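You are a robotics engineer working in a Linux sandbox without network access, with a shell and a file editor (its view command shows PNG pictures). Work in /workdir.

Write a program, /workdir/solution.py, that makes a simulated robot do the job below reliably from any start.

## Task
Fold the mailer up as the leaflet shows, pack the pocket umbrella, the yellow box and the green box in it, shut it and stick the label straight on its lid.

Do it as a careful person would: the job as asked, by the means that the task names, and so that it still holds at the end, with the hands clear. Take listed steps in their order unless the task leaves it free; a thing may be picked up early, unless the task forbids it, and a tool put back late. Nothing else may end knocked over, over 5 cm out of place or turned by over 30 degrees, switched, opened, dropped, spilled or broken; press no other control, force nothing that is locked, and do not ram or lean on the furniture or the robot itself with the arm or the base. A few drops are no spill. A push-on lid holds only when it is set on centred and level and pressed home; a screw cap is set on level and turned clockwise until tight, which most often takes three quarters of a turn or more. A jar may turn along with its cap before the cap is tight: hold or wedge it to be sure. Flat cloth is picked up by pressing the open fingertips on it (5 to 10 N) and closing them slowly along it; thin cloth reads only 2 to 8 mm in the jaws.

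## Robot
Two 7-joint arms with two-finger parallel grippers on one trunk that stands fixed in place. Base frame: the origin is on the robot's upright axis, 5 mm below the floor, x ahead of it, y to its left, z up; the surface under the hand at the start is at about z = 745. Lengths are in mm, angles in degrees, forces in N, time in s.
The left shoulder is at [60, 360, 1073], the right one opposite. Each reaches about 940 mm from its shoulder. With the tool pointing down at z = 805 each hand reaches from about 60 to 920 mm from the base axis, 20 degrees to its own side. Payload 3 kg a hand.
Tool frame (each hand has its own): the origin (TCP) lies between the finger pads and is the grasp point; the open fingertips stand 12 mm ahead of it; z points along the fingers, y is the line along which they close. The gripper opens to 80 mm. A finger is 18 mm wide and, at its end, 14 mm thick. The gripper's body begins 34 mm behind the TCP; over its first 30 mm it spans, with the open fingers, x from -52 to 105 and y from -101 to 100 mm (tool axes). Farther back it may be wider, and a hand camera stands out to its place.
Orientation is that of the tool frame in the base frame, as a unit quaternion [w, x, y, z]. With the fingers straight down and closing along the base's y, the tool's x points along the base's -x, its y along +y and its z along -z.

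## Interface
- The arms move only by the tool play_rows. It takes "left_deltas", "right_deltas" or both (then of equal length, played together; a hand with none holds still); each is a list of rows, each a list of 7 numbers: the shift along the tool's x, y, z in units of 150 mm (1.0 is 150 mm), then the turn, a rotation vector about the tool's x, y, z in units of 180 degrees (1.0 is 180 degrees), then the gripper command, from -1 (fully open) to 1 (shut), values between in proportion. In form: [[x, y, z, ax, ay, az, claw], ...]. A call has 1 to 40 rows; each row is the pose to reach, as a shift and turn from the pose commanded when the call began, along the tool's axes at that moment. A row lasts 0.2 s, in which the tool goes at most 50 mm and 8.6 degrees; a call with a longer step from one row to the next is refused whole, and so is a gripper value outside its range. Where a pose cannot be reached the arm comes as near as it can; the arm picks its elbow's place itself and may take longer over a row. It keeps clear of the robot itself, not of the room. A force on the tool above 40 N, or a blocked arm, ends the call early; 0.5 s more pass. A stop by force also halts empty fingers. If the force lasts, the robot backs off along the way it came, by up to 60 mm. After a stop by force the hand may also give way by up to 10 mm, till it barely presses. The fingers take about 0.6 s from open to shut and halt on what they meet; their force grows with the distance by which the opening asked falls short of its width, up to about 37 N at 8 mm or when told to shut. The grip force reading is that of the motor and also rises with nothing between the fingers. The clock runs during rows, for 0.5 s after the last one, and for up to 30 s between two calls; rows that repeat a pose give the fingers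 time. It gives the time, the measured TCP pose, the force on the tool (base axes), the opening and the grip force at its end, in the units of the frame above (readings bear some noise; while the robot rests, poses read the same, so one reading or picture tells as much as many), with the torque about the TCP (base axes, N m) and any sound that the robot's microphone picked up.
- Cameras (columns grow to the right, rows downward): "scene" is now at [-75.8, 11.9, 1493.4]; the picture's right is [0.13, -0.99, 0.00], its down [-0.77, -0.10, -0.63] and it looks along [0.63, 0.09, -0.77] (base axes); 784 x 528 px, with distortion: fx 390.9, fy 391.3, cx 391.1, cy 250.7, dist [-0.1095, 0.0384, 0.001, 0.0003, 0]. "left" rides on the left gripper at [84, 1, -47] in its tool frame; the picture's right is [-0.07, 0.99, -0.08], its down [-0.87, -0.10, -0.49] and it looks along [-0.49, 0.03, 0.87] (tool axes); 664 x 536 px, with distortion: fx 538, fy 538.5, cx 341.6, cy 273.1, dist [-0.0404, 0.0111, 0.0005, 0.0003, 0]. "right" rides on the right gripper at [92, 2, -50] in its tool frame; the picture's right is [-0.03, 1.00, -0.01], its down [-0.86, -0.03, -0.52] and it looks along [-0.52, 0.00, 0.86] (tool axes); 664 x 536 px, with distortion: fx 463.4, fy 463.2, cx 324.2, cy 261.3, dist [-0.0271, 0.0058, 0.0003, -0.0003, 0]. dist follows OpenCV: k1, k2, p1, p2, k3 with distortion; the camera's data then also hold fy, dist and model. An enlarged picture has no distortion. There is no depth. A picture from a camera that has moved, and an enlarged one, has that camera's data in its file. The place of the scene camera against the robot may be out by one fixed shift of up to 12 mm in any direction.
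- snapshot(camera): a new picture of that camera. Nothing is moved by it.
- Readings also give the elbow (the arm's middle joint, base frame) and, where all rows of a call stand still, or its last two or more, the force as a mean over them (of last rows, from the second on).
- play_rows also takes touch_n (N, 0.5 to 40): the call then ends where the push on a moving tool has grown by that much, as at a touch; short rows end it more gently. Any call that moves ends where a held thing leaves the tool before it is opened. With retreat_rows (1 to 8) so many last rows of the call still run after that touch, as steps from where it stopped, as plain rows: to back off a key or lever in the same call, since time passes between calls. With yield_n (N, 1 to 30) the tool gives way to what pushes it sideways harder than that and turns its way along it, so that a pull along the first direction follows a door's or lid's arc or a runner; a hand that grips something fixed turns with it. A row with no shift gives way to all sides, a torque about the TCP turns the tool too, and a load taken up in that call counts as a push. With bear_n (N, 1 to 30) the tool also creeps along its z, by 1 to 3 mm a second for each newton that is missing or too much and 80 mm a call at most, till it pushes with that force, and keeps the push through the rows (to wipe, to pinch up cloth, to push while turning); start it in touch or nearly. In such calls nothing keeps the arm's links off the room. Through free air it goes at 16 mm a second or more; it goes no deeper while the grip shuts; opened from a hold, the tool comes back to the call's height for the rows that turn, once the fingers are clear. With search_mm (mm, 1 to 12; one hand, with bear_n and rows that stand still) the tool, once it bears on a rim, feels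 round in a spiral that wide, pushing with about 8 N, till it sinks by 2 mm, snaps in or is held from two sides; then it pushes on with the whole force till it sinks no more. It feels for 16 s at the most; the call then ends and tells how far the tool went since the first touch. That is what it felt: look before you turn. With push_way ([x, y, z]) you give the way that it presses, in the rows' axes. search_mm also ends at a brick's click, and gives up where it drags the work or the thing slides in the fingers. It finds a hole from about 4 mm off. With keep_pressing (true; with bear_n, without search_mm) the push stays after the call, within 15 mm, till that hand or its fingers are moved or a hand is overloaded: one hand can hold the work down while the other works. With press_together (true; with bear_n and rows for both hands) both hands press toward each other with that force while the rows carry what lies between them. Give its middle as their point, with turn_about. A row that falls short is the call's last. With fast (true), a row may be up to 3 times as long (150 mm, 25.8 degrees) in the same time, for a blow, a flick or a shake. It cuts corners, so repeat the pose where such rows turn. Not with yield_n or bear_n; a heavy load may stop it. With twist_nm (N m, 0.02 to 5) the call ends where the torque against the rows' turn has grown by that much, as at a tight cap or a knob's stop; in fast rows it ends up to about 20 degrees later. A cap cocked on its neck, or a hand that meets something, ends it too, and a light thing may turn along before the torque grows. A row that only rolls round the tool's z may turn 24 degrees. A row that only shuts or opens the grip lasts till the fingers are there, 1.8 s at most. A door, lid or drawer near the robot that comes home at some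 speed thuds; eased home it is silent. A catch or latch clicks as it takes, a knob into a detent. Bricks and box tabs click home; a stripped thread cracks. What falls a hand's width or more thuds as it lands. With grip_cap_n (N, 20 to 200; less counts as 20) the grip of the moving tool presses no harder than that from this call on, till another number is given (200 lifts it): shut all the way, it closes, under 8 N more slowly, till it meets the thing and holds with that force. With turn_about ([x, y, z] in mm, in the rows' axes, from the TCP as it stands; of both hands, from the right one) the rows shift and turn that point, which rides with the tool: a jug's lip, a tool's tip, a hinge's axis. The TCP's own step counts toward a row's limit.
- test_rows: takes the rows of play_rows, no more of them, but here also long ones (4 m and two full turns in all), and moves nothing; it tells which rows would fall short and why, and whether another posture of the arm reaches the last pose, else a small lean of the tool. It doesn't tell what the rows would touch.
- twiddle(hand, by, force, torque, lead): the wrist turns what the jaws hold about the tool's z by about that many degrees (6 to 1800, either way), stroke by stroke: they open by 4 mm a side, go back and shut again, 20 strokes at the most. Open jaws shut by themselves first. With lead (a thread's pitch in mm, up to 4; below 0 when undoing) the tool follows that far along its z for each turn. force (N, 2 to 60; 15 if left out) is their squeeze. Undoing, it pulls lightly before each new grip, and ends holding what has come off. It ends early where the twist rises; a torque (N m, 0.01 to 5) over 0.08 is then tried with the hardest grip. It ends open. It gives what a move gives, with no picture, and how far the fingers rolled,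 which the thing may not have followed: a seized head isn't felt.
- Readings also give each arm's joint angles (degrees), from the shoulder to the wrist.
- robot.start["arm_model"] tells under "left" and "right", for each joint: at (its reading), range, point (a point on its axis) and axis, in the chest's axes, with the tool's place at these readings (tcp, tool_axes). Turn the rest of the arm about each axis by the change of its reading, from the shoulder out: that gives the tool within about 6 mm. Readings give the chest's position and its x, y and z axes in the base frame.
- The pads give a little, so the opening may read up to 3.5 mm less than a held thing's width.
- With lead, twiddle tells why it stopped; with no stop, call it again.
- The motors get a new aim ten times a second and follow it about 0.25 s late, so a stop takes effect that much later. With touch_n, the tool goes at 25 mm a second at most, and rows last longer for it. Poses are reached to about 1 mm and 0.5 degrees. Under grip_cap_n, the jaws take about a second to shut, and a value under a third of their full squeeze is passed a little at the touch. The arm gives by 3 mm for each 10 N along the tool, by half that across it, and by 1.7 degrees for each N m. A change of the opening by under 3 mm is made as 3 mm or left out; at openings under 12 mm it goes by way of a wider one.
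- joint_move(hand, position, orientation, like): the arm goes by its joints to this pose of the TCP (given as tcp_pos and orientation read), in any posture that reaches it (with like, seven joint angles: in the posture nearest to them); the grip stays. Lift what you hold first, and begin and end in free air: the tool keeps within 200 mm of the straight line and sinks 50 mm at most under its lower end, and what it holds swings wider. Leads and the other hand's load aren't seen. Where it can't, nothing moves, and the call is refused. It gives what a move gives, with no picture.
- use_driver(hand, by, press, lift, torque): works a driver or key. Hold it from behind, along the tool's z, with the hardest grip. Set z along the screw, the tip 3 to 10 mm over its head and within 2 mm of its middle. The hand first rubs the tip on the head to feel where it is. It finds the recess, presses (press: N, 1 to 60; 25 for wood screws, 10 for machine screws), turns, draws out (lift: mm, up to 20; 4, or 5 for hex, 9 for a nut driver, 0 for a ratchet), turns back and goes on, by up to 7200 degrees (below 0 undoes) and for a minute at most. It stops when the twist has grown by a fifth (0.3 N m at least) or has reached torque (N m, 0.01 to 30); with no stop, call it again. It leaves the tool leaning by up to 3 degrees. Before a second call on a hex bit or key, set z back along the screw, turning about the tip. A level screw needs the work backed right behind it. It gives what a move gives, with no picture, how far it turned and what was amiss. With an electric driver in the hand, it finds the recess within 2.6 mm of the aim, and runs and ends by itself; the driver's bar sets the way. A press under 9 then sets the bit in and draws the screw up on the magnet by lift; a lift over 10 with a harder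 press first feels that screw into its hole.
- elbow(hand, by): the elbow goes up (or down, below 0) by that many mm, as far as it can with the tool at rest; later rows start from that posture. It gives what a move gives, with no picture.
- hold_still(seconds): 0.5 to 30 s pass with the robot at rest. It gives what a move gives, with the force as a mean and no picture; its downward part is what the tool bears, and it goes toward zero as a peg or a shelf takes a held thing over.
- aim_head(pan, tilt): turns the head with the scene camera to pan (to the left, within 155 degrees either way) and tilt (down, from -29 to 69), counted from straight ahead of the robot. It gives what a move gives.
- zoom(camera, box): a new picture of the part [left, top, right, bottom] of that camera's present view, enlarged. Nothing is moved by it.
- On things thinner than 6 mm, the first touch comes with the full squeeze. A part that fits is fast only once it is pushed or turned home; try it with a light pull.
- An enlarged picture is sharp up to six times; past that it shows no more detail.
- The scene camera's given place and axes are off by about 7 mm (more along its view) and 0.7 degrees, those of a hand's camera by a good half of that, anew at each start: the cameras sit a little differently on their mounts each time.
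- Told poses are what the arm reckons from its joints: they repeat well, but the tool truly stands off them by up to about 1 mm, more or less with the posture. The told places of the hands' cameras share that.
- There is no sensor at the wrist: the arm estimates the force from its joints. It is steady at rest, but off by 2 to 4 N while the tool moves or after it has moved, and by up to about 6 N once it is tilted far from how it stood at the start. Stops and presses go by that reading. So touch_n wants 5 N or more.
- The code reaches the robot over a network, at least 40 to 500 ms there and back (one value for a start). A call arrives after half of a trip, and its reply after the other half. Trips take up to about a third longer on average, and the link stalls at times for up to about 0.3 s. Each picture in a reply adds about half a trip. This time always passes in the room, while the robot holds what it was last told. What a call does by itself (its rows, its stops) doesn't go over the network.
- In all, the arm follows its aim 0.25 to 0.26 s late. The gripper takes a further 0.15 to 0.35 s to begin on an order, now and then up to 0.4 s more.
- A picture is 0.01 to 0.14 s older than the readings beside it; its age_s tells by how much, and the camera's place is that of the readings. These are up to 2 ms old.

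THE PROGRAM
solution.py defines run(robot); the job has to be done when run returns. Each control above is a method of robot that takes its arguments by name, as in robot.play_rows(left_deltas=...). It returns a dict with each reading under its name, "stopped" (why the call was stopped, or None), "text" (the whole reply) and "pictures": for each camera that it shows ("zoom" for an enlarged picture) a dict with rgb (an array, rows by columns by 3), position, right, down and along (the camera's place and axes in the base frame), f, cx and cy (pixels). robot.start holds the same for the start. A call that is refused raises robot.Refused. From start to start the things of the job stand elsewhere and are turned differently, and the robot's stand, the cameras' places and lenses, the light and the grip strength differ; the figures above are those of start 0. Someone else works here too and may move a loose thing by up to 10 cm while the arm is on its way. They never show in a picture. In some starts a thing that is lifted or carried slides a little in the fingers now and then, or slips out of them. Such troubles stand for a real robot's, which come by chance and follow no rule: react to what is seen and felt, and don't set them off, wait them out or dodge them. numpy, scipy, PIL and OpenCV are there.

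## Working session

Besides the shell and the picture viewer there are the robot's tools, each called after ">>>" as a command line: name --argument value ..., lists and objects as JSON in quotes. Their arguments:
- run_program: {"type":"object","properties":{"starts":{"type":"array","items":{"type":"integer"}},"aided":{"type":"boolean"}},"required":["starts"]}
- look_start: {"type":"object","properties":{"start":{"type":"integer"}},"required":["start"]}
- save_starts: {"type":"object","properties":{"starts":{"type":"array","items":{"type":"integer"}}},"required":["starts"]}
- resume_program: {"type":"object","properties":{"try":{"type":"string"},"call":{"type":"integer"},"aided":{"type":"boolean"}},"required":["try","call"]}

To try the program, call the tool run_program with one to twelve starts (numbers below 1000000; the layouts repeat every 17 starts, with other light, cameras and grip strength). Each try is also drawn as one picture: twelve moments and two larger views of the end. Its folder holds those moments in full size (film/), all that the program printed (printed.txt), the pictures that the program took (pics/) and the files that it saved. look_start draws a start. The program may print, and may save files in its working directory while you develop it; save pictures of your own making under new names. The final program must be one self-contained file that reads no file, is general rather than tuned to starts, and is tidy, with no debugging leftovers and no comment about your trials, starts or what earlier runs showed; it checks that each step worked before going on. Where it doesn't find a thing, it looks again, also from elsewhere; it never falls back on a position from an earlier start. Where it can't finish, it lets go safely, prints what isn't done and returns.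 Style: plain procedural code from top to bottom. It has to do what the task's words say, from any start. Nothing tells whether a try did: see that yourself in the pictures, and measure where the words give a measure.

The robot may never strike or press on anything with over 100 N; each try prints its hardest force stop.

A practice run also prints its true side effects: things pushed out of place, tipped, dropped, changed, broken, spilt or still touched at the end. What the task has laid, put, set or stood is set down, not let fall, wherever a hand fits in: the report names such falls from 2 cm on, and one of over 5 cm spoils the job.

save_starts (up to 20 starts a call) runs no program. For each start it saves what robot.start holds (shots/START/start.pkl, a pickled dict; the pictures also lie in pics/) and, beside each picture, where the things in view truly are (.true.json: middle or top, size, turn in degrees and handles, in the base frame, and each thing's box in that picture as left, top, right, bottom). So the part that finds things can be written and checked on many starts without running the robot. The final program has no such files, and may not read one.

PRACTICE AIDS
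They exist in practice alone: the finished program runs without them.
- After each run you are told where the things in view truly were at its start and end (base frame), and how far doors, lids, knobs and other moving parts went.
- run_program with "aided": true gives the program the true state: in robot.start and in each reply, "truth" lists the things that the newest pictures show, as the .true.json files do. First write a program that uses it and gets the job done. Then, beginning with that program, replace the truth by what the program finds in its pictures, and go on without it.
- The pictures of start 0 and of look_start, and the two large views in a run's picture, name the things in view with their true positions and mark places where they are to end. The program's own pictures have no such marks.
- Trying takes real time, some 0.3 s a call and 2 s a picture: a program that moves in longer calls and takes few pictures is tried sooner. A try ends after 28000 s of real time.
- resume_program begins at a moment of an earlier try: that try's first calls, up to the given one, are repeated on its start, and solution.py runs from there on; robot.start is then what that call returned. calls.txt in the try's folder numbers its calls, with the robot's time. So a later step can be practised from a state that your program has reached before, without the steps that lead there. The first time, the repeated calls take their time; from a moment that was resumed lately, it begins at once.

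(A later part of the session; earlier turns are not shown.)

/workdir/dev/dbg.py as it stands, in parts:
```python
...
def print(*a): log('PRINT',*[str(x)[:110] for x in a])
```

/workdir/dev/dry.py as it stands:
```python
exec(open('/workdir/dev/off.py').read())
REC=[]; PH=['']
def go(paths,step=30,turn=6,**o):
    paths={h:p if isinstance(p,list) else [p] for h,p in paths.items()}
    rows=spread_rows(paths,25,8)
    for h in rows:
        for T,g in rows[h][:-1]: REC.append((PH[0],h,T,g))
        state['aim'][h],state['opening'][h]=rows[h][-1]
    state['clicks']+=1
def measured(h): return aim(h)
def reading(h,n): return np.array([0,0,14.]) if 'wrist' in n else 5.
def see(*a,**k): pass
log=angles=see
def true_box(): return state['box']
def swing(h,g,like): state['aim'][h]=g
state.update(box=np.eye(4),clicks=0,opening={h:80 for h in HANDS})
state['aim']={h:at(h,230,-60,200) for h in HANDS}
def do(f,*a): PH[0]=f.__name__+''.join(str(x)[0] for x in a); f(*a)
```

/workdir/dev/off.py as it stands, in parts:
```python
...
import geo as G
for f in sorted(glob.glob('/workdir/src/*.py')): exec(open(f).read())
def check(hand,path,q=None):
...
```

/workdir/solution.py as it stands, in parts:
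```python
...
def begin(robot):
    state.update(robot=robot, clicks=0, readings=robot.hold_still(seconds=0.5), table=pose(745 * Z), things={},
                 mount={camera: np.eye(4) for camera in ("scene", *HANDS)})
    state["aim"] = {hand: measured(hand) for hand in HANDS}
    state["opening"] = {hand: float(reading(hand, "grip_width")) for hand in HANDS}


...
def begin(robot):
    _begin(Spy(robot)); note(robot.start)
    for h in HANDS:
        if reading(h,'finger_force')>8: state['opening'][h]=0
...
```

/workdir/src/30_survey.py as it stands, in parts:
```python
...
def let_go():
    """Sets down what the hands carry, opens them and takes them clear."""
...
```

```bash
cd /workdir; cat src/50_fold.py src/70_shut.py src/80_label.py src/90_job.py
```

```text
# ---------------------------------------------------------------- folding the tray

def at(hand, u, v, w, camera=270, out=0, rear=0):
    """A tool pose on the hand's own side of the mailer, given as for the right side."""
    side = SIDE[hand]
    return state["box"] @ pose([side * u, v, w], leaning(270 + side * (camera - 270), side * out, rear))


def ready(hand, camera):
    """Brings a hand beside the mailer, its arm in a known posture."""
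    swing(hand, at(hand, 250, -30, 160, camera))


def stroke(hand, keys):
    """Waypoints from rows of u, v, w, camera, out, rear, opening."""
    return [(at(hand, *key[:6]), key[6]) for key in keys]


def rolled(angle):
    """The bottom panel turned up about the back crease."""
    return about([0, HALF_DEPTH, 1.5], -X, angle)


def on_front_wall(hand, front, roll=0):
    """The pinch on the front wall, in the mailer's frame."""
    side = SIDE[hand]
    return (rolled(roll) @ about([0, -HALF_DEPTH, 1.5], -X, front)
            @ pose([side * 75, -HALF_DEPTH - 44, 1.5], axes(Y, side * X)))


def under_edge(roll, steep, depth, opening):
    """The right hand's lower finger as a ramp, reaching by a depth under the blank's front edge."""
    edge = carry(rolled(roll), [75, -119, 0])
    return state["box"] @ tip(rot(-X, steep) @ axes(Y, X), edge, opening / 2, 0, 12 - depth), opening


def raise_walls():
    """Lifts the blank by its front edge and rolls it over the back crease, then turns the front wall up."""
    box = state["box"]
    under = [under_edge(*key) for key in [(0, 64, 9, 80), (2, 58, 10, 80), (5, 51, 11, 80), (10, 50, 18, 80), (15, 50, 18, 50)]
             + [(roll, 50, 18, 40) for roll in range(20, 46, 5)]]
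    before = pose(-11 * box[:3, 1]) @ under[0][0]
    holding = [box @ tip(leaning(270, 0, 22), [-45, 102, w], 0, -8) for w in (120, 20, -2)]
    glide("left", [(holding[0], 80), holding[1]])
    move("left", holding[2], 4)
    bear("left", 14)
    glide("right", [(at("right", 75, -90, 150, 360), 80), up(before, 60), up(before, 25)])
    move("right", [before] + under[:4], 5, 3)
    see('ramp', box)
    move("right", under[4:], 10)
    move("right", (box @ on_front_wall("right", 0, 50), 10), 6)
    pinch("right", "front wall")
    move("right", [box @ on_front_wall("right", 0, angle) for angle in range(55, 76, 5)], 15)
    glide("left", [back(aim("left"), 50), at("left", 230, 120, 130, 270, 15, 20), at("left", 300, 60, 150, 240, 25)])
    near = box @ pose(-np.clip(box[0, 3] - 430, 0, 130) * Y)
    move("right", [near @ pose((angle - 125) / 5 * Y) @ on_front_wall("right", 0, angle) for angle in range(80, 126, 5)], 15)
    move("right", [between(box, near, max(0, angle - 55) / 70) @ on_front_wall("right", max(0, 55 - angle), angle)
                   for angle in range(120, -1, -5)], 20)
    move("right", [box @ on_front_wall("right", angle) for angle in range(60, 91, 5)])


def pinch(hand, panel):
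    if not 1 < jaws(hand, 0, grip_cap_n=200) < 6:
        raise Trouble(f"the {panel} is not in the {hand} hand")


def slide_to(hand, place):
    """Draws the mailer over the table by the wall that the hand holds."""
    grasp = inv(state["box"]) @ aim(hand)
    move(hand, [between(state["box"], place, part) @ grasp for part in (0.25, 0.5, 0.75, 1)], 15, 3)
    state["box"] = place


BACK_EAR = [(150, 66, 26, 180, 42, 5, 80), (153, 56, 28, 180, 42, 5, 64), (154, 30, 41, 183, 39, 1, 59),
            (141, 14, 48, 187, 37, -4, 55), (119, 9, 52, 190, 34, -8, 50), (107, 23, 53, 218, 22, -7, 36),
            (89, 44, 52, 245, 9, -6, 22), (75, 58, 49, 265, 0, -5, 14)]
FRONT_EAR = [(140, -128), (146, -94), (137, -71), (112, -57), (89, -57), (75, -64), (64, -75)]


def fold_ears(hand):
    sweep = stroke(hand, BACK_EAR)
    ready(hand, 220)
    glide(hand, [(at(hand, 215, 66, 110, 180, 42, 5), 80), at(hand, 180, 66, 50, 180, 42, 5)])
    move(hand, sweep[:1], 12)
    move(hand, sweep[1:5], 10)
    move(hand, sweep[5:], 10)
    glide(hand, stroke(hand, [(70, 30, 75, 265, 0, -5, 14), (100, 0, 120, 280, 0, 0, 14), (140, -128, 100, 350, 0, 0, 60)]))
    move(hand, [at(hand, u, v, 44, 350) for u, v in FRONT_EAR], 12)
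    glide(hand, [at(hand, 66, -62, 100, 350), at(hand, 150, -62, 130, 330)])


def tilt_up(holder, angle):
    """The holder's motion that tips the mailer up about the bottom edge on its own side."""
    side = SIDE[holder]
    return state["box"] @ about([side * HALF_WIDTH, 0, 0], side * Y, angle) @ inv(state["box"])


def outer_finger(hand, u, w, lean, opening):
    """The waypoint that puts the front edge of the outer finger's pad at (u, w)."""
    half = opening / 2
    return at(hand, u - half * cos(lean) + 12 * sin(lean), -15, w + half * sin(lean) + 12 * cos(lean), 270, lean), opening


def inner_finger(hand, u, w, lean, opening, thickness=0):
    """The waypoint that puts a front edge of the inner finger at (u, w)."""
    span = opening + thickness
    return outer_finger(hand, u + span * cos(lean), w - span * sin(lean), lean, opening)


def on_door(angle, radius):
    return HALF_WIDTH + radius * cos(angle) + 1.5 * sin(angle), 1.5 + radius * sin(angle) - 1.5 * cos(angle)


def crease_door(hand):
    holder = OTHER[hand]
    level = aim(holder)
    ready(hand, 270)
    glide(hand, [outer_finger(hand, 255, 90, 45, 80), outer_finger(hand, 250, 20, 45, 80)])
    move(holder, tilt_up(holder, 8) @ level, 10, 2)
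    move(hand, outer_finger(hand, 208, 20, 45, 80), 10)
    move(holder, level, 10, 2)
    move(hand, [outer_finger(hand, *on_door(angle, 104), 45, 80) for angle in range(15, 81, 8)], 12)
    glide(hand, [outer_finger(hand, *on_door(angle, radius), 45, 80) for angle, radius in ((60, 104), (40, 104), (15, 150))])


def take_front_wall(hand, lean):
    grasp = at(hand, 75, -HALF_DEPTH - 1.5, 45.5 + lean / 6, 360, lean, -2)
    ready(hand, 360)
    glide(hand, [(back(grasp, 80), 24), back(grasp, 40)])
    move(hand, grasp, 12)
    pinch(hand, "front wall")


def leave_front_wall(hand):
    go({hand: measured(hand)})
    jaws(hand, 24)
    glide(hand, [back(aim(hand), 70), at(hand, 230, -50, 140, 330, 20)])


def hold_ears(hand):
    """Drags the back ear forward with the palm till it lies on both ears, which keeps the two walls up."""
    press = [back(at(hand, u, v, w, 375, -0.26 * lean, 0.97 * lean), -34) for u, v, w, lean in
             ((124, -2, 77, 0), (124, -2, 65, 1.5), (124, -19, 61.5, 1.5), (124, -30, 58, 1.5),
              (123, -40, 55, 1.7), (122, -52, 53.5, 1.8), (122, -60, 53.5, 1.8), (121, -60, 49.5, 2.5))]
    ready(hand, 360)
    glide(hand, [(up(press[0], 70), 0), press[0]], 15)
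    move(hand, press, 4)
    see('straddle', state["box"])


def on_top(angle, radius):
    return HALF_WIDTH - radius * sin(angle) + 1.5 * cos(angle), 1.5 + WALL + radius * cos(angle) + 1.5 * sin(angle)


def roll_side(hand):
    """Raises the outer wall and rolls the inner wall over the ears, between the open fingers."""
    box = state["box"]
    ready(hand, 270)
    glide(hand, [inner_finger(hand, 226, 130, 30, 46, 12), inner_finger(hand, 226, 50, 30, 46, 12)])
    move(hand, [inner_finger(hand, *on_door(angle, np.interp(angle, [40, 80], [112, 82])), np.clip(angle, 30, 45), 46, 12)
                for angle in (24, *range(30, 91, 10))], 10)
    move(hand, [inner_finger(hand, *on_top(angle, 25), 45, 46, 12) for angle in (15, 30, 45)]
         + [inner_finger(hand, *on_top(angle, 18), 45, 46) for angle in (60, 72)], 4)
    see('roll', box)
    move(hand, [inner_finger(hand, 71, 68, 40, 46), inner_finger(hand, 60, 52, 25, 52), inner_finger(hand, 60, 34, 10, 48),
                inner_finger(hand, 68, 22, -3, 40)], 5, 3)
    see('roll', box)
    move(hand, [inner_finger(hand, 80, 23, 1, 27), inner_finger(hand, 85, 23, 2, 27)], 3, 2)
    see('roll', box)


def lock_side(hand):
    """Squeezes the rolled wall, and presses it down with the palm, till its tabs click."""
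    clicks = state["clicks"]
    for attempt in range(2):
        jaws(hand, 0, grip_cap_n=20)
        see('shut', state["box"])
        for lean in (5, -3, 6, -4, 7, -4):
            if reading(hand, "grip_width") < 11:
                break
            go({hand: at(hand, 99.5, -15, 33, 270, lean)}, 2, 2)
            see('rock', state["box"])
        go({hand: [at(hand, 99.5, -15, 30), at(hand, 99.5, -15, 19)]}, 2, 2)
        see('lock', state["box"])
        go({hand: at(hand, 99.5, -15, 28)}, 3)
        jaws(hand, 14)
        go({hand: at(hand, 99.5, -15, 17)}, 2)
        see('lock', state["box"])
        go({hand: at(hand, 99.5, -15, 30)}, 5)
        if state["clicks"] > clicks:
            break
    else:
        raise Trouble("the tabs did not click")
    jaws(hand, 30)
    glide(hand, [at(hand, 99, -15, 100), at(hand, 200, -30, 150, 290, 20)])


def fold_left_side():
    slide_to("right", state["places"]["folding"])
    see('slid', state["box"])
    fold_ears("left")
    crease_door("left")
    see('ears', state["box"])
    take_front_wall("left", 12)
    leave_front_wall("right")
    fold_ears("right")
    move("left", state["box"] @ on_front_wall("left", 88.5))
    see('ears', state["box"])
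    hold_ears("right")
    leave_front_wall("left")
    keep('upright', [look_at(carry(state["box"], [0, 40, 130]), 190)])
    roll_side("left")
    lock_side("left")


def fold_right_side():
    glide("right", [up(aim("right"), 70), at("right", 200, -40, 140, 290, 20)])
    take_front_wall("left", 32)
    see('door')
    crease_door("right")
    see('door')
    roll_side("right")
    lock_side("right")
    slide_to("left", state["places"]["packing"])
    leave_front_wall("left")


# ---------------------------------------------------------------- shutting the lid

def lid_frame(angle):
    """On the lid's crease: x along it, y out of the lid's outer face, z along the lid."""
    return state["box"] @ pose([0, HALF_DEPTH, WALL + 1.5], rot(X, angle))


def wing_frame(hand, angle, lid):
    return lid_frame(lid) @ pose([SIDE[hand] * WING_HINGE, 0, 0], rot(Z, -SIDE[hand] * angle))


def flap_frame(angle, lid):
    return lid_frame(lid) @ pose([0, 0, LID], rot(X, angle))


def on_wing(hand, angle, lid):
    side = SIDE[hand]
    return wing_frame(hand, angle, lid) @ pose([side * 44, 0, 66], leaning(270 + side * 90, side * 52))


def on_flap(angle, lid):
    return flap_frame(angle, lid) @ pose([70, 0, 39], leaning(180, 60))


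def crease_flap(lid):
    take_front_wall("left", 40)
    grasp = on_flap(0, lid)
    ready("right", 220)
    glide("right", [(at("right", 260, 40, 260, 180, 45), 40), back(grasp, 90), back(grasp, 40)])
    move("right", grasp, 12)
    jaws("right", 0, grip_cap_n=200)
    move("right", [on_flap(*key) for key in np.linspace((0, lid), (115, lid), 24)])
    move("right", [on_flap(angle, lid) for angle in range(110, 59, -5)])
    jaws("right", 30)
    glide("right", [back(aim("right"), 60), at("right", 260, 20, 230, 220, 20)])
    leave_front_wall("left")


def crease_wings(lid):
    for hand in HANDS:
        ready(hand, 360)
    both({hand: [(back(on_wing(hand, 0, lid), 90), 40), back(on_wing(hand, 0, lid), 45)] for hand in HANDS}, 30)
    both({hand: on_wing(hand, 0, lid) for hand in HANDS}, 12)
    both({hand: (aim(hand), 0) for hand in HANDS})
    keys = [(0, 0, lid), (35, 35, -27), (120, 35, -27), (47, 47, -27), (47, 120, -27), (40, 40, -27),
            (8, 8, -10), (8, 8, 29), (8, 8, 6), (35, 35, 6)]
    for first, second in zip(keys, keys[1:]):
        both({hand: [on_wing(hand, key[index], key[2]) for key in np.linspace(first, second, 13)[1:]]
              for index, hand in enumerate(HANDS)}, 20, 8)
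        if max(second) > 100: see('wing', state["box"])
    both({hand: (aim(hand), 60) for hand in HANDS})
    both({hand: [up(back(aim(hand), 35), 20), at(hand, 230, 0, 190, 300, 20)] for hand in HANDS})


def round_wing(hand, wing, lid, clear=0, along=88):
    """One fingertip on the wing and the other behind the lid."""
    side = SIDE[hand]
    front = carry(inv(lid_frame(lid)) @ wing_frame(hand, wing, lid), [side * 33, 1.5, along])
    behind = np.interp(lid, [-25, 35], [18, 38])
    across = np.array([-side * sin(behind), cos(behind), 0])
    opening = (1.5 + clear - front[1]) / across[1]
    fingers = -np.array([side * cos(behind) * cos(25), sin(behind) * cos(25), sin(25)])
    return lid_frame(lid) @ tip(axes(fingers, Z), front + across * opening / 2, 0, 8), opening


def drawn(waypoint, distance):
    return back(waypoint[0], distance), waypoint[1]


def lower_by_wings(lid):
    for hand in HANDS:
        ready(hand, 270)
    first = {hand: round_wing(hand, 40, lid, 8) for hand in HANDS}
    both({hand: [at(hand, 240, 70, 200, 250, 35), drawn(first[hand], 60), first[hand]] for hand in HANDS})
    see('fork', state['box'])
    keys = ([(wing, lid, 6) for wing in range(45, 96, 10)] + list(np.linspace((96, lid, 0, 87), (96, 50, 0, 82), 10))
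            + [(92, 54, 0, 82), (80, 56, 0, 82)])
    both({hand: [round_wing(hand, *key) for key in keys] for hand in HANDS}, 8)
    see('lower', state["box"])


def round_hinge(lid, clear=0):
    """One fingertip on the lid and the other behind the back wall."""
    front = carry(inv(state["box"]) @ lid_frame(lid), [-35, 1.5, 62])
    rear = np.array([-35, HALF_DEPTH + 1.5 + clear, 45])
    fingers = cos(30) * unit(np.cross(rear - front, X)) + sin(30) * X
    return state["box"] @ tip(axes(fingers, -X), (front + rear) / 2, 0, 8), min(norm(rear - front), 80)


def before_flap(flap, lid, radius=36, clear=0):
    place = carry(flap_frame(flap, lid), [-25, 1.5 + clear, radius])
    return tip(state["box"][:3, :3] @ leaning(270, 0, -20), place, 0, -8), 50


def tuck_flap():
    locate_mailer({**SHUT, "lid": 55, "flap": 57}, ["lid"])
    box = state["box"]
    glide("left", [back(aim("left"), 50), drawn(round_hinge(56, 10), 40)])
    move("left", [round_hinge(56, 10), round_hinge(57)], 6)
    glide("right", [back(aim("right"), 50), at("right", 120, -70, 200, 290, 20), before_flap(55, 56, 36, 50)])
    move("right", [before_flap(flap, 57) for flap in range(50, 116, 5)], 6)
    see('tuck', box)
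    keys = ((113, 60, 36), (111, 64, 35), (108, 68, 32), (104, 72, 28), (100, 76, 22))
    both({"left": [round_hinge(key[1]) for key in keys], "right": [before_flap(*key) for key in keys]}, 4)
    see('tuck', box)
    glide("right", [before_flap(100, 76, 18, 20), at("right", 40, -85, 110, 290, 15, -12)])
    move("left", [round_hinge(lid) for lid in (80, 84, 88)], 4)
    glide("right", (at("right", 30, -50, 95, 310, 25, -10), 20))
    go({"right": at("right", 30, -50, 66, 310, 25, -10)}, 5, touch_n=20)
    see('press', box)
    glide("right", [up(aim("right"), 40), at("right", 230, -60, 150, 270)])
    glide("left", [back(aim("left"), 60), at("left", 230, 0, 150, 330)])


def shut():
    withdraw(*HANDS)
    folds = locate_mailer({**TRAY, "lid": -25}, ["lid"])[0]
    lid = folds["lid"] + folds["back wall"] - 90
    crease_flap(lid)
    crease_wings(lid)
    lower_by_wings(5)
    tuck_flap()
    withdraw(*HANDS)
    if locate_mailer(SHUT)[1]:
        raise Trouble("the lid did not stay shut")


# ---------------------------------------------------------------- the label

LID_TOP = 60


def peel_label():
    """Pinches the label's free corner from the side and lifts it off the feeder."""
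    feeder = find("label feeder")
    views = [look_at(feeder[0][:3, 3] + 60 * Z, 130)]
    label, share = label_on_feeder(views, feeder)
    swing("right", above("right", label @ pose(-20 * Y, leaning(270)), 120))
    jaws("right", 80)
    views.append(look("right"))
    label, share = label_on_feeder(views, feeder)
    keep('label', views); check_label(label, share)
    grasp = label @ tip(leaning(270, 58), np.array([16, -38, 0]))
    glide("right", [(up(back(grasp, 45), 60), 30), back(grasp, 45) @ pose(-8 * Y)])
    move("right", grasp, 5)
    jaws("right", 0, grip_cap_n=200)
    move("right", up(grasp, 50), 4)
    move("right", up(grasp, 100), 10)


def with_label(u, w):
    return state["box"] @ tip(leaning(270, 52), np.array([u, -38, w]))


def dab(hand, tool):
    move(hand, up(tool, 9))
    feel(hand, tool, 8)


def lay_label():
    holding = state["box"] @ tip(leaning(180, -22), np.array([0, 15, LID_TOP]), 0, 8)
    move("right", [with_label(30, 170), with_label(30, 105)], 25)
    ready("left", 360)
    glide("left", (at("left", 60, 0, 150, 360, 10), 80))
    keep('held', [look("left"), look_at(carry(state["box"], [20, 0, 70]), 130)]); check_label()
    move("right", [with_label(30, 92), with_label(35, 83), with_label(38, 75)], 3)
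    glide("left", (up(holding, 30), 0))
    dab("left", holding)
    jaws("right", 10)
    move("right", with_label(65, 77), 4)
    glide("right", [with_label(100, 120), at("right", 230, -60, 170)])
    withdraw("right")
    glide("left", [up(holding, 30), (at("left", 0, 0, 170, 360), 80)])


def press_label():
    views = [look("left")]
    label, share = fit_label(views, state["box"] @ pose([25, 0, LID_TOP]), [10, 10, 0, 5])
    keep('laid', views); check_label(label, share)
    jaws("left", 0)
    for u in (-20, 0, 20):
        for v in (0, -31, 31):
            dab("left", label @ tip(leaning(180), np.array([u, v, 0])))
            move("left", up(aim("left"), 12))
    glide("left", (at("left", 0, 0, 170, 360), 80))
    keep('done', [look("left")]); check_label()
    withdraw(*HANDS)


# ---------------------------------------------------------------- the job

def survey():
    withdraw(*HANDS)
    calibrate()
    check_box("cal")
    for name in SIZES:
        find(name)
    feeder = state["things"]["label feeder"]
    state["label"] = label_on_feeder([look_at(feeder[0][:3, 3] + 60 * Z, 130)], feeder)[0]
    plan_work()
```

```bash
cd /workdir; cat dev/dbg.py dev/e28.py dev/e32.py dev/mk dev/lg dev/t23.py; cat dev/sim.py
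```

```text
# ======== debug
import pickle, sys
from PIL import Image
LOG=open('log.txt','w')
def log(*a): LOG.write(' '.join(map(str,a))+'\n'); LOG.flush()
np.set_printoptions(precision=1,suppress=True,linewidth=200)
TRUTH={}; DBG={'n':0,'verbose':True,'k':0}
class Spy:
    def __init__(s,r): s.r=r; s.start=r.start; s.Refused=r.Refused
    def __getattr__(s,n):
        def f(**k):
            DBG['n']+=1; r=getattr(s.r,n)(**k); note(r)
            if n in('play_rows','joint_move'): DBG['text']=r['text']
            return r
        return f
def note(r):
    for t in r.get('truth') or []: TRUTH[t['name']]=t
_begin=begin
def begin(robot):
    _begin(Spy(robot)); note(robot.start)
    for h in HANDS:
        if reading(h,'finger_force')>8: state['opening'][h]=0
_go=go
def go(paths,*a,**k):
    goal={h:(p[-1] if isinstance(p,list) else p) for h,p in paths.items()}; goal={h:(g[0] if isinstance(g,tuple) else g) for h,g in goal.items()}
    s=_go(paths,*a,**k); r=state['readings']; f=sys._getframe(1)
    while f.f_code.co_name in('move','glide','jaws','both'): f=f.f_back
    extra=[l[-170:] for l in DBG['text'].split('\n') if not l.startswith(('heard: click','time_s','left_','right_','left joints','right joints','chest','head','stop'))]
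    if (DBG['verbose'] and f.f_code.co_name not in('bear',)) or extra or (s and 'touch_n' not in k):
        log(f" #{DBG['n']} {f.f_code.co_name}",*[f"{h[0]} e{gap(measured(h),goal[h])} F{np.round(reading(h,'wrist_force')).astype(int)} g{r[h+'_grip_width']}"+(str(reading(h,'joint angles').astype(int)) if s or DBG.get('q') else '') for h in paths],(s or '').replace('the force on the tool passed its limit','force')[:50],extra or '')
    return s
def _proj(c,P):
    P=np.asarray(P,float)-c['position']; z=P@c['along']; x=P@c['right']/z; y=P@c['down']/z
    if c.get('dist') is not None:
        k1,k2,p1,p2,k3=c['dist']; r2=x*x+y*y; g=1+r2*(k1+r2*(k2+r2*k3)); x,y=x*g,y*g
    return np.array([c['cx']+c['f']*x,c['cy']+c['f']*y])
SHORT={'front wall':'f','back wall':'b','lid':'lid','tuck flap':'flap','front ear':'fe','back ear':'be','outer wall':'H1','wall top':'H2','inner wall':'H3','lid wing':'w'}
def short(n):
    n=n[7:]
    for s in('left ','right '):
        if n.startswith(s): return SHORT.get(n[len(s):],n)+s[0].upper()
    return SHORT.get(n,n)
def see(name,M=None,half=230,cam='scene'):
    R=state['robot']; M=state['box'] if M is None else M
    if name in DBG.get('skip',()): return
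    if cam=='scene':
        if 'scene' not in DBG: DBG['scene']=R.snapshot(camera='scene')['pictures']['scene']
        c=DBG['scene']; P=M[:3,3]+[0,0,60]; p=_proj(c,P); w=half*c['f']/((P-c['position'])@c['along'])
        r=R.zoom(camera='scene',box=[int(b) for b in(max(0,p[0]-w),max(0,p[1]-w*.67),min(783,p[0]+w),min(527,p[1]+w*.67))])
    else: r=R.snapshot(camera=cam)
    c=list(r['pictures'].values())[0]; DBG['k']+=1; name='%02d%s'%(DBG['k'],name); T=r.get('truth') or []
    log(f"#{DBG['n']} pic",name,' '.join(f"{short(t['name'])}={t['now']:.1f}" for t in sorted(T,key=lambda t:t['name']) if 'now' in t and abs(t['now'])>1.5 and not(DBG.get('late') and 88<t['now']<91 and short(t['name'])[:2] not in('li','fl','wL','wR'))),*[('at',flat_numbers(inv(state['box'])@true_box())[[0,1,3]].round().astype(int).tolist(),t['tilt']) for t in T if t['name']=='mailer'])
    DBG['k']-=1; keep(name[2:],[view_of(c,cam)])
def true_box():
    t=TRUTH['mailer']; return pose([*t['centre'][:2],t['foot_top_z'][0]],rot(Z,t['yaw']))
def ang(n): return TRUTH['mailer '+n]['now']
# ======== experiment
def guard(f):
    def run(robot):
        try: f(robot)
        except Exception as e:
            import traceback; log('EXC',repr(e)[:300],[(t.name,t.lineno) for t in traceback.extract_tb(e.__traceback__)[1:]]); see('exc',state['box'],400)
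    return run
def angles(name,M):
    R=state['robot']; T={}
    for cam in('left','right','scene'):
        for t in R.snapshot(camera=cam).get('truth') or []: T[t['name']]=t
    log(f"#{DBG['n']} ang",name,' '.join(f"{short(n)}={t['now']:.1f}" for n,t in sorted(T.items()) if 'now' in t and abs(t['now'])>1.5 and not(DBG.get('late') and 88<t['now']<91 and short(t['name'])[:2] not in('li','fl','wL','wR'))),[(t['centre'],t['yaw'],t['tilt']) for t in T.values() if t['name']=='mailer'])
def true_item(name):
    t=TRUTH[name]; return pose([*t['centre'][:2],t['foot_top_z'][0]],rot(Z,t['yaw'])),np.array(t['size'])
def items():
    if not TRUTH: return
    M=true_box()
    log('  items',*[f"{n[:6]} {carry(inv(M),TRUTH[n]['centre'])} y{wrap(TRUTH[n]['yaw']-TRUTH['mailer']['yaw'],180):.0f} t{TRUTH[n]['tilt']}" for n in('pocket umbrella','yellow box','green box')])
def keep(name,views):
    DBG['k']+=1
    for i,view in enumerate(views):
        v=dict(view); v['tone']=np.round(np.exp(v['tone'])-6).astype('u1'); v['state']={k:x for k,x in state.items() if k not in('robot','scene')}
        pickle.dump((v,state['readings'],dict(TRUTH)),open('%02d%s%d.view'%(DBG['k'],name,i),'wb')); Image.fromarray(v['tone']).save('%02d%s%d.png'%(DBG['k'],name,i))
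def check_item(name,views):
    if name in TRUTH:
        p,s=state['things'][name]; P,S=true_item(name); e=(p-P)[:2,3]; t=wrap(heading(p[:3,0])-heading(P[:3,0]),180)
        if norm(e)>5 or abs(t)>4 or max(abs(s-S))>8: keep(name[:5],views); log(f"#{DBG['n']}",name[:6],'err',e,round(t,1),s-S)
def check_box(name,share=0,folds={}):
    if name=='locate' and share>.55 and (not TRUTH or max(abs(flat_numbers(inv(true_box())@state['box'])))<3): return
    log(f"#{DBG['n']}",name,flat_numbers(state['box']).round()[[0,1,3]],round(share,2),'err',flat_numbers(inv(true_box())@state['box']) if TRUTH else '',*[f"{k}={v:.0f}/{TRUTH.get('mailer '+k.replace('wing','lid wing').replace('flap','tuck flap'),{}).get('now')}" for k,v in folds.items()])
def check_label(L=None,share=0):
    t=TRUTH.get('label'); T=flat_pose(*t['centre'],t['yaw']) if t else None
    log(f"#{DBG['n']} label",*(['on box',flat_numbers(inv(true_box())@T),t['tilt'],t['foot_top_z']] if t else []),*([round(share,2),'err',flat_numbers(inv(T if t else state['box'])@L)] if L is not None else []))
def dump(name):
    LOG.write(f"[{DBG['n']} {name}] "); LOG.flush(); pickle.dump({k:x for k,x in state.items() if k not in('robot','readings')},open(name+'.state','wb'))
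def restore(run,name):
    import glob; s=pickle.load(open(glob.glob(f'/workdir/runs/{run}*/{name}.state')[0],'rb')); state.update(s)
def steps(*fs):
    for f in fs: f(); dump(f.__name__)
def brief(name,cams=('scene',),want=None):
    T={}
    for cam in cams:
        for t in state['robot'].snapshot(camera=cam).get('truth') or []: T[t['name']]=t
    d={short(n):t['now'] for n,t in sorted(T.items()) if 'now' in t}
    if 'mailer lid' in T and 'b' not in d:
        p=carry(inv(true_box()),T['mailer lid']['centre']); d['b']=np.degrees(np.arctan2(p[2]-1.5,p[1]-61.6))-T['mailer lid']['now']/2
    log(f"#{DBG['n']}",name,' '.join(f"{k}={v:.1f}" for k,v in d.items() if (k in want.split() if want else abs(v)>1.5)),*[h[0]+str(np.round(reading(h,'wrist_force')@state['box'][:3,:3]).astype(int)) for h in HANDS],flat_numbers(inv(state['box'])@true_box())[[0,1,3]].round().astype(int))
ALL='survey clear_room turn_blank raise_walls fold_left_side fold_right_side pack shut peel_label lay_label press_label'.split()
def resume(robot,run,name,**k):
    begin(robot); a=state['aim'],state['opening']; restore(run,name); DBG.update(verbose=False,late=1); DBG.update(k); DBG['n']+=1
    if max(gap(aim(h),a[0][h])[0] for h in HANDS)>12: state['aim'],state['opening']=a
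def rest(name,last=None): steps(*[globals()[n] for n in ALL[ALL.index(name)+1:ALL.index(last)+1 if last else None]])
def print(*a): log('PRINT',*[str(x)[:110] for x in a])
def run(robot):
    begin(robot); DBG.update(verbose=False,late=1,skip=('ramp','slid','ears','roll','rock','shut','lock','wing','umb','box','door'))
    steps(*[globals()[n] for n in ALL])
def run(robot):
    resume(robot,'094_start0','pack',n=281,skip=('wing',)); rest('pack')
#!/bin/bash
cd /workdir; cat src/*.py dev/dbg.py dev/$1.py > solution.py; echo "run=guard(run)" >> solution.py; python3 -m py_compile solution.py
#!/bin/bash
n=$1; [ -z "$n" ] && n=$(ls /workdir/runs | sort | tail -1 | cut -d_ -f1)
for d in /workdir/runs/$n*; do echo $d; cut -c1-${W:-330} $d/log.txt | grep -E "${G:-.}" | tail -${T:-400}; done
exec(open('sim.py').read())
for n in [int(a) for a in sys.argv[1:]] or range(17):
    whole(n); print(n,*[flat_numbers(f).round().astype(int)[[0,1,3]] for f in state['places'].values()],', '.join(f'{k} {v}' for k,v in report(36).items() if k!='pack_umbrellaL gap' and not(k[-2:]=='j4' and v>1))[:420])
# offline arm posture simulation of the src steps
exec(open('/workdir/dev/dry.py').read())
Q={}; TR=[]
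def swing(h,g,swivel=0):
    like=np.array([SIDE[h]*heading(g[:3,3]-SHOULDER[h]),0,0,140,swivel,40,-45-SIDE[h]*twist(h,g)-swivel])
    q,e=G.ik(h,g,like,80)
    for k in range(25): q,e=G.ik(h,g,q+0.3*(like-q),30)
    if h in Q:
        A=G.fk(h,Q[h])[0]
        for t in (.2,.4,.6,.8):
            p=Q[h]*(1-t)+q*t; TR.append(('swing'+h[0].upper(),{**Q,h:p},{k:0 for k in HANDS},state['box']))
    Q[h]=q; state['aim'][h]=g
def go(paths,step=30,turn=6,**o):
    paths={h:p if isinstance(p,list) else [p] for h,p in paths.items()}
    rows=spread_rows(paths,30,8); f=sys._getframe(1)
    while f.f_code.co_name in('move','glide','jaws','both'): f=f.f_back
    for i in range(len(next(iter(rows.values())))-1):
        E={h:0 for h in HANDS}
        for h in rows: Q[h],E[h]=G.ik(h,rows[h][i][0],Q[h],12)
        TR.append((f.f_code.co_name+''.join(h[0] for h in paths).upper(),dict(Q),E,state['box']))
    for h in rows: state['aim'][h],state['opening'][h]=rows[h][-1]
    state['clicks']+=1
    return 'touch' if o.get('touch_n') and f.f_code.co_name=='feel' else None
keep=check_box=check_item=check_label=items=see
TABLES=pickle.load(open('/workdir/dev/tables.pkl','rb'))
def setup(n):
    L=layout(n); state['box']=tpose(L['mailer']); state['table']=TABLES[n]
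    state['things']={k:(tpose(L[k]),np.array(L[k]['size'])) for k in SIZES}
    state['label']=tpose(L['label']); plan_work(); state['box']=state['route'][-1]; Q.clear()
    for h in HANDS: swing(h,pose([390,-440*SIDE[h],1090],leaning(180+90*SIDE[h])))
    TR.clear()
def spheres(h,q):
    F,P,A=G.fk(h,q); w=P[4]; y=A[5]; z=A[4]*np.sign(A[4]@(w-P[3])); t=lambda d:F[:3,3]-d*F[:3,2]
    S=[(w+85*y,48),(w+90*y-60*z,40),(w+70*y-130*z,35),(w+30*y-190*z,50),(w-230*z,60),(w-300*z,60),(P[3]+50*A[3],62),(P[3]-50*A[3],62),(w,55),(t(240),48),(t(207),50),(t(160),46),(t(125),46)]
    return np.array([s[0] for s in S]),np.array([s[1] for s in S]),F
def armgap(Q):
    (a,r,F),(b,s,H)=spheres('left',Q['left']),spheres('right',Q['right']); d=norm(a[:,None]-b,axis=2)-r[:,None]-s
    hp=lambda T:carry(T,np.r_[HAND_POINTS,[(x,y,-100) for x in(-22,22) for y in(-101,-50,0,50,101)]])
    return d.min(),min((norm(hp(F)[:,None]-b,axis=2)-s).min(),(norm(hp(H)[:,None]-a,axis=2)-r).min())
def report(lim=30):
    out={}
    def bad(k,v,l):
        if v<l: out[k]=int(min(v,out.get(k,999)))
    for name,Q,E,M in TR:
        a,b=armgap(Q); bad(name+' gap',a,lim); bad(name+' hgap',b,10)
        for h in HANDS:
            lo,hi=np.array(G.AM[h]['range']).T; m=np.minimum(Q[h]-lo,hi-Q[h])
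            if h[0].upper() in name[-2:]: bad(f'{name} {h[0]}j{m.argmin()+1}',m.min(),6); bad(f'{name} {h[0]}err',-E[h],-2)
    return out
def locate_mailer(f,l=()):
    return {**f,'lid':-23},({} if f is SHUT else dict(IN))
IN={}; _pu,_pb=pack_umbrella,pack_box
def pack_umbrella(h): _pu(h); IN['pocket umbrella']=0
def pack_box(h,n,s): _pb(h,n,s); IN[n]=s
def find(n,h=0): return state['things'][n]
def fit_thing(v,n,e=None): return state['things'][n]
look=look_at=see; lies_there=lambda v,n:True
def label_on_feeder(v,f): return state['label'],1
def fit_label(v,f,fr): return f,1
def jaws(h,o,**k):
    state['opening'][h]=o; f=sys._getframe(1)
    if f.f_code.co_name=='take': l=f.f_locals; return state['things'][l['name']][1][0 if len(l['way'])>1 else 1]
    return 3
def whole(n):
    IN.clear(); setup(n); B=state['box']; state['box']=state['route'][0]; clear_room()
    for k in range(5):
        withdraw(*HANDS); r=blank_route(); r=plan_stroke(r)[0]; push_blank(r); state['box']=r[-1]
        if gap(B,r[-1])[1]<3: break
    withdraw(*HANDS)
    for f in (raise_walls,fold_left_side,fold_right_side,pack,shut,peel_label,lay_label,press_label): f()
def score():
    g=min(armgap(t[1])[0] for t in TR); lo,hi=np.array(G.AM['left']['range']).T
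    m=np.min([np.minimum(t[1][h]-np.array(G.AM[h]['range'])[:,0],np.array(G.AM[h]['range'])[:,1]-t[1][h]) for t in TR for h in HANDS],0); e=max(max(t[2].values()) for t in TR)
    return g,m.min(),m.argmin()+1,e
def trial(f,M):
    state['box']=flat_pose(M[0],M[1],745,M[2]); Q.clear()
    for h in HANDS: swing(h,at(h,300,-30,200,270))
    TR.clear(); f(); g,m,j,e=score(); return f"{g:3.0f}/{m:2.0f}j{j}"+('E' if e>2 else ' ')
PL=[(490,0,-90),(530,0,-90),(573,0,-90),(520,90,-90),(496,200,-100)]
def trace(pat,every=3,lim=14):
    T=[t for t in TR if t[0].startswith(pat)]
    for t in T[::max(every,len(T)//lim)]:
        print(t[0],*[f"{t[1][h].astype(int)} {G.fk(h,t[1][h])[0][:3,3].astype(int)} e{t[2][h]:.0f}" for h in HANDS if h[0].upper() in t[0][-2:]],round(armgap(t[1])[0]))
```

```bash
cd /workdir; cat >> src/90_job.py <<'EOF'


def run(robot):
    steps = [(survey, "find the things"), (clear_room, "make room"), (turn_blank, "turn the blank"),
             (raise_walls, "raise the front and back walls"), (fold_left_side, "fold the left side"),
             (fold_right_side, "fold the right side"), (pack, "pack the items"), (shut, "shut the lid"),
             (peel_label, "peel the label"), (lay_label, "lay the label on the lid"), (press_label, "press the label on")]
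    begin(robot)
    for index, (step, _) in enumerate(steps):
        try:
            step()
        except (Trouble, robot.Refused) as trouble:
            print(f"Stopped: {trouble}. Not done: {', '.join(name for _, name in steps[index:])}.")
            let_go()
            return
    print("The mailer is folded, packed, shut and labelled.")
EOF
cat > dev/final <<'EOF'
#!/usr/bin/env python3
import glob,re
t=''.join(open(f).read() for f in sorted(glob.glob('/workdir/src/*.py')))
t=''.join(l for l in t.splitlines(True) if not re.match(r'\s*(see|log|keep|items|check_item|check_box|check_label|brief)\(|\s*state\["debug"\]',l))
t=re.sub(r'\n( +)else:\n(?!\1 )','\n',t)
open('/workdir/solution.py','w').write(t); compile(t,'solution.py','exec')
EOF
chmod +x dev/final; dev/final; wc -l solution.py; cd dev; time python3 t23.py 8 9 10 11 3
```

```text
1494 solution.py
8 [518   6 -90] [519  -4 -90] takeR rj6 1, bringR rj6 1, bringR rerr -33, pack_boxR rj6 1, pack_boxR rerr -90
9 [544 163 -90] [ 483   94 -100] crease_flapR rj5 1, crease_wingsLR rj5 1
10 [526  38 -85] [522  -2 -90] takeR rj4 1, takeR rerr -6, parkR rj4 1, peel_labelR rj4 1, peel_labelR rerr -6, lay_labelR rj4 1, lay_labelR rerr -5
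11 [ 493  209 -105] [497 159 -90] push_blankLR lj4 1, push_blankLR lj6 1, withdrawLR lj6 1, withdrawLR lj5 1, withdrawLR lerr -90, fold_earsL gap 30, fold_earsR rj6 1, fold_earsR rj5 1, fold_earsR rerr -97, fold_earsR gap 17, bringL lj4 1, bringL lerr -3, pack_boxL lj1 1, crease_wingsLR rj5 1, crease_wingsLR rj6 1, crease_wingsLR rerr -94
3 [529  79 -90] [521  58 -90] push_blankLR lj4 1, withdrawLR lj4 1
real	0m16.822s
user	0m16.291s
sys	0m0.406s
```

```bash
cd /workdir; dev/mk e28
```

```text
(no output)
```

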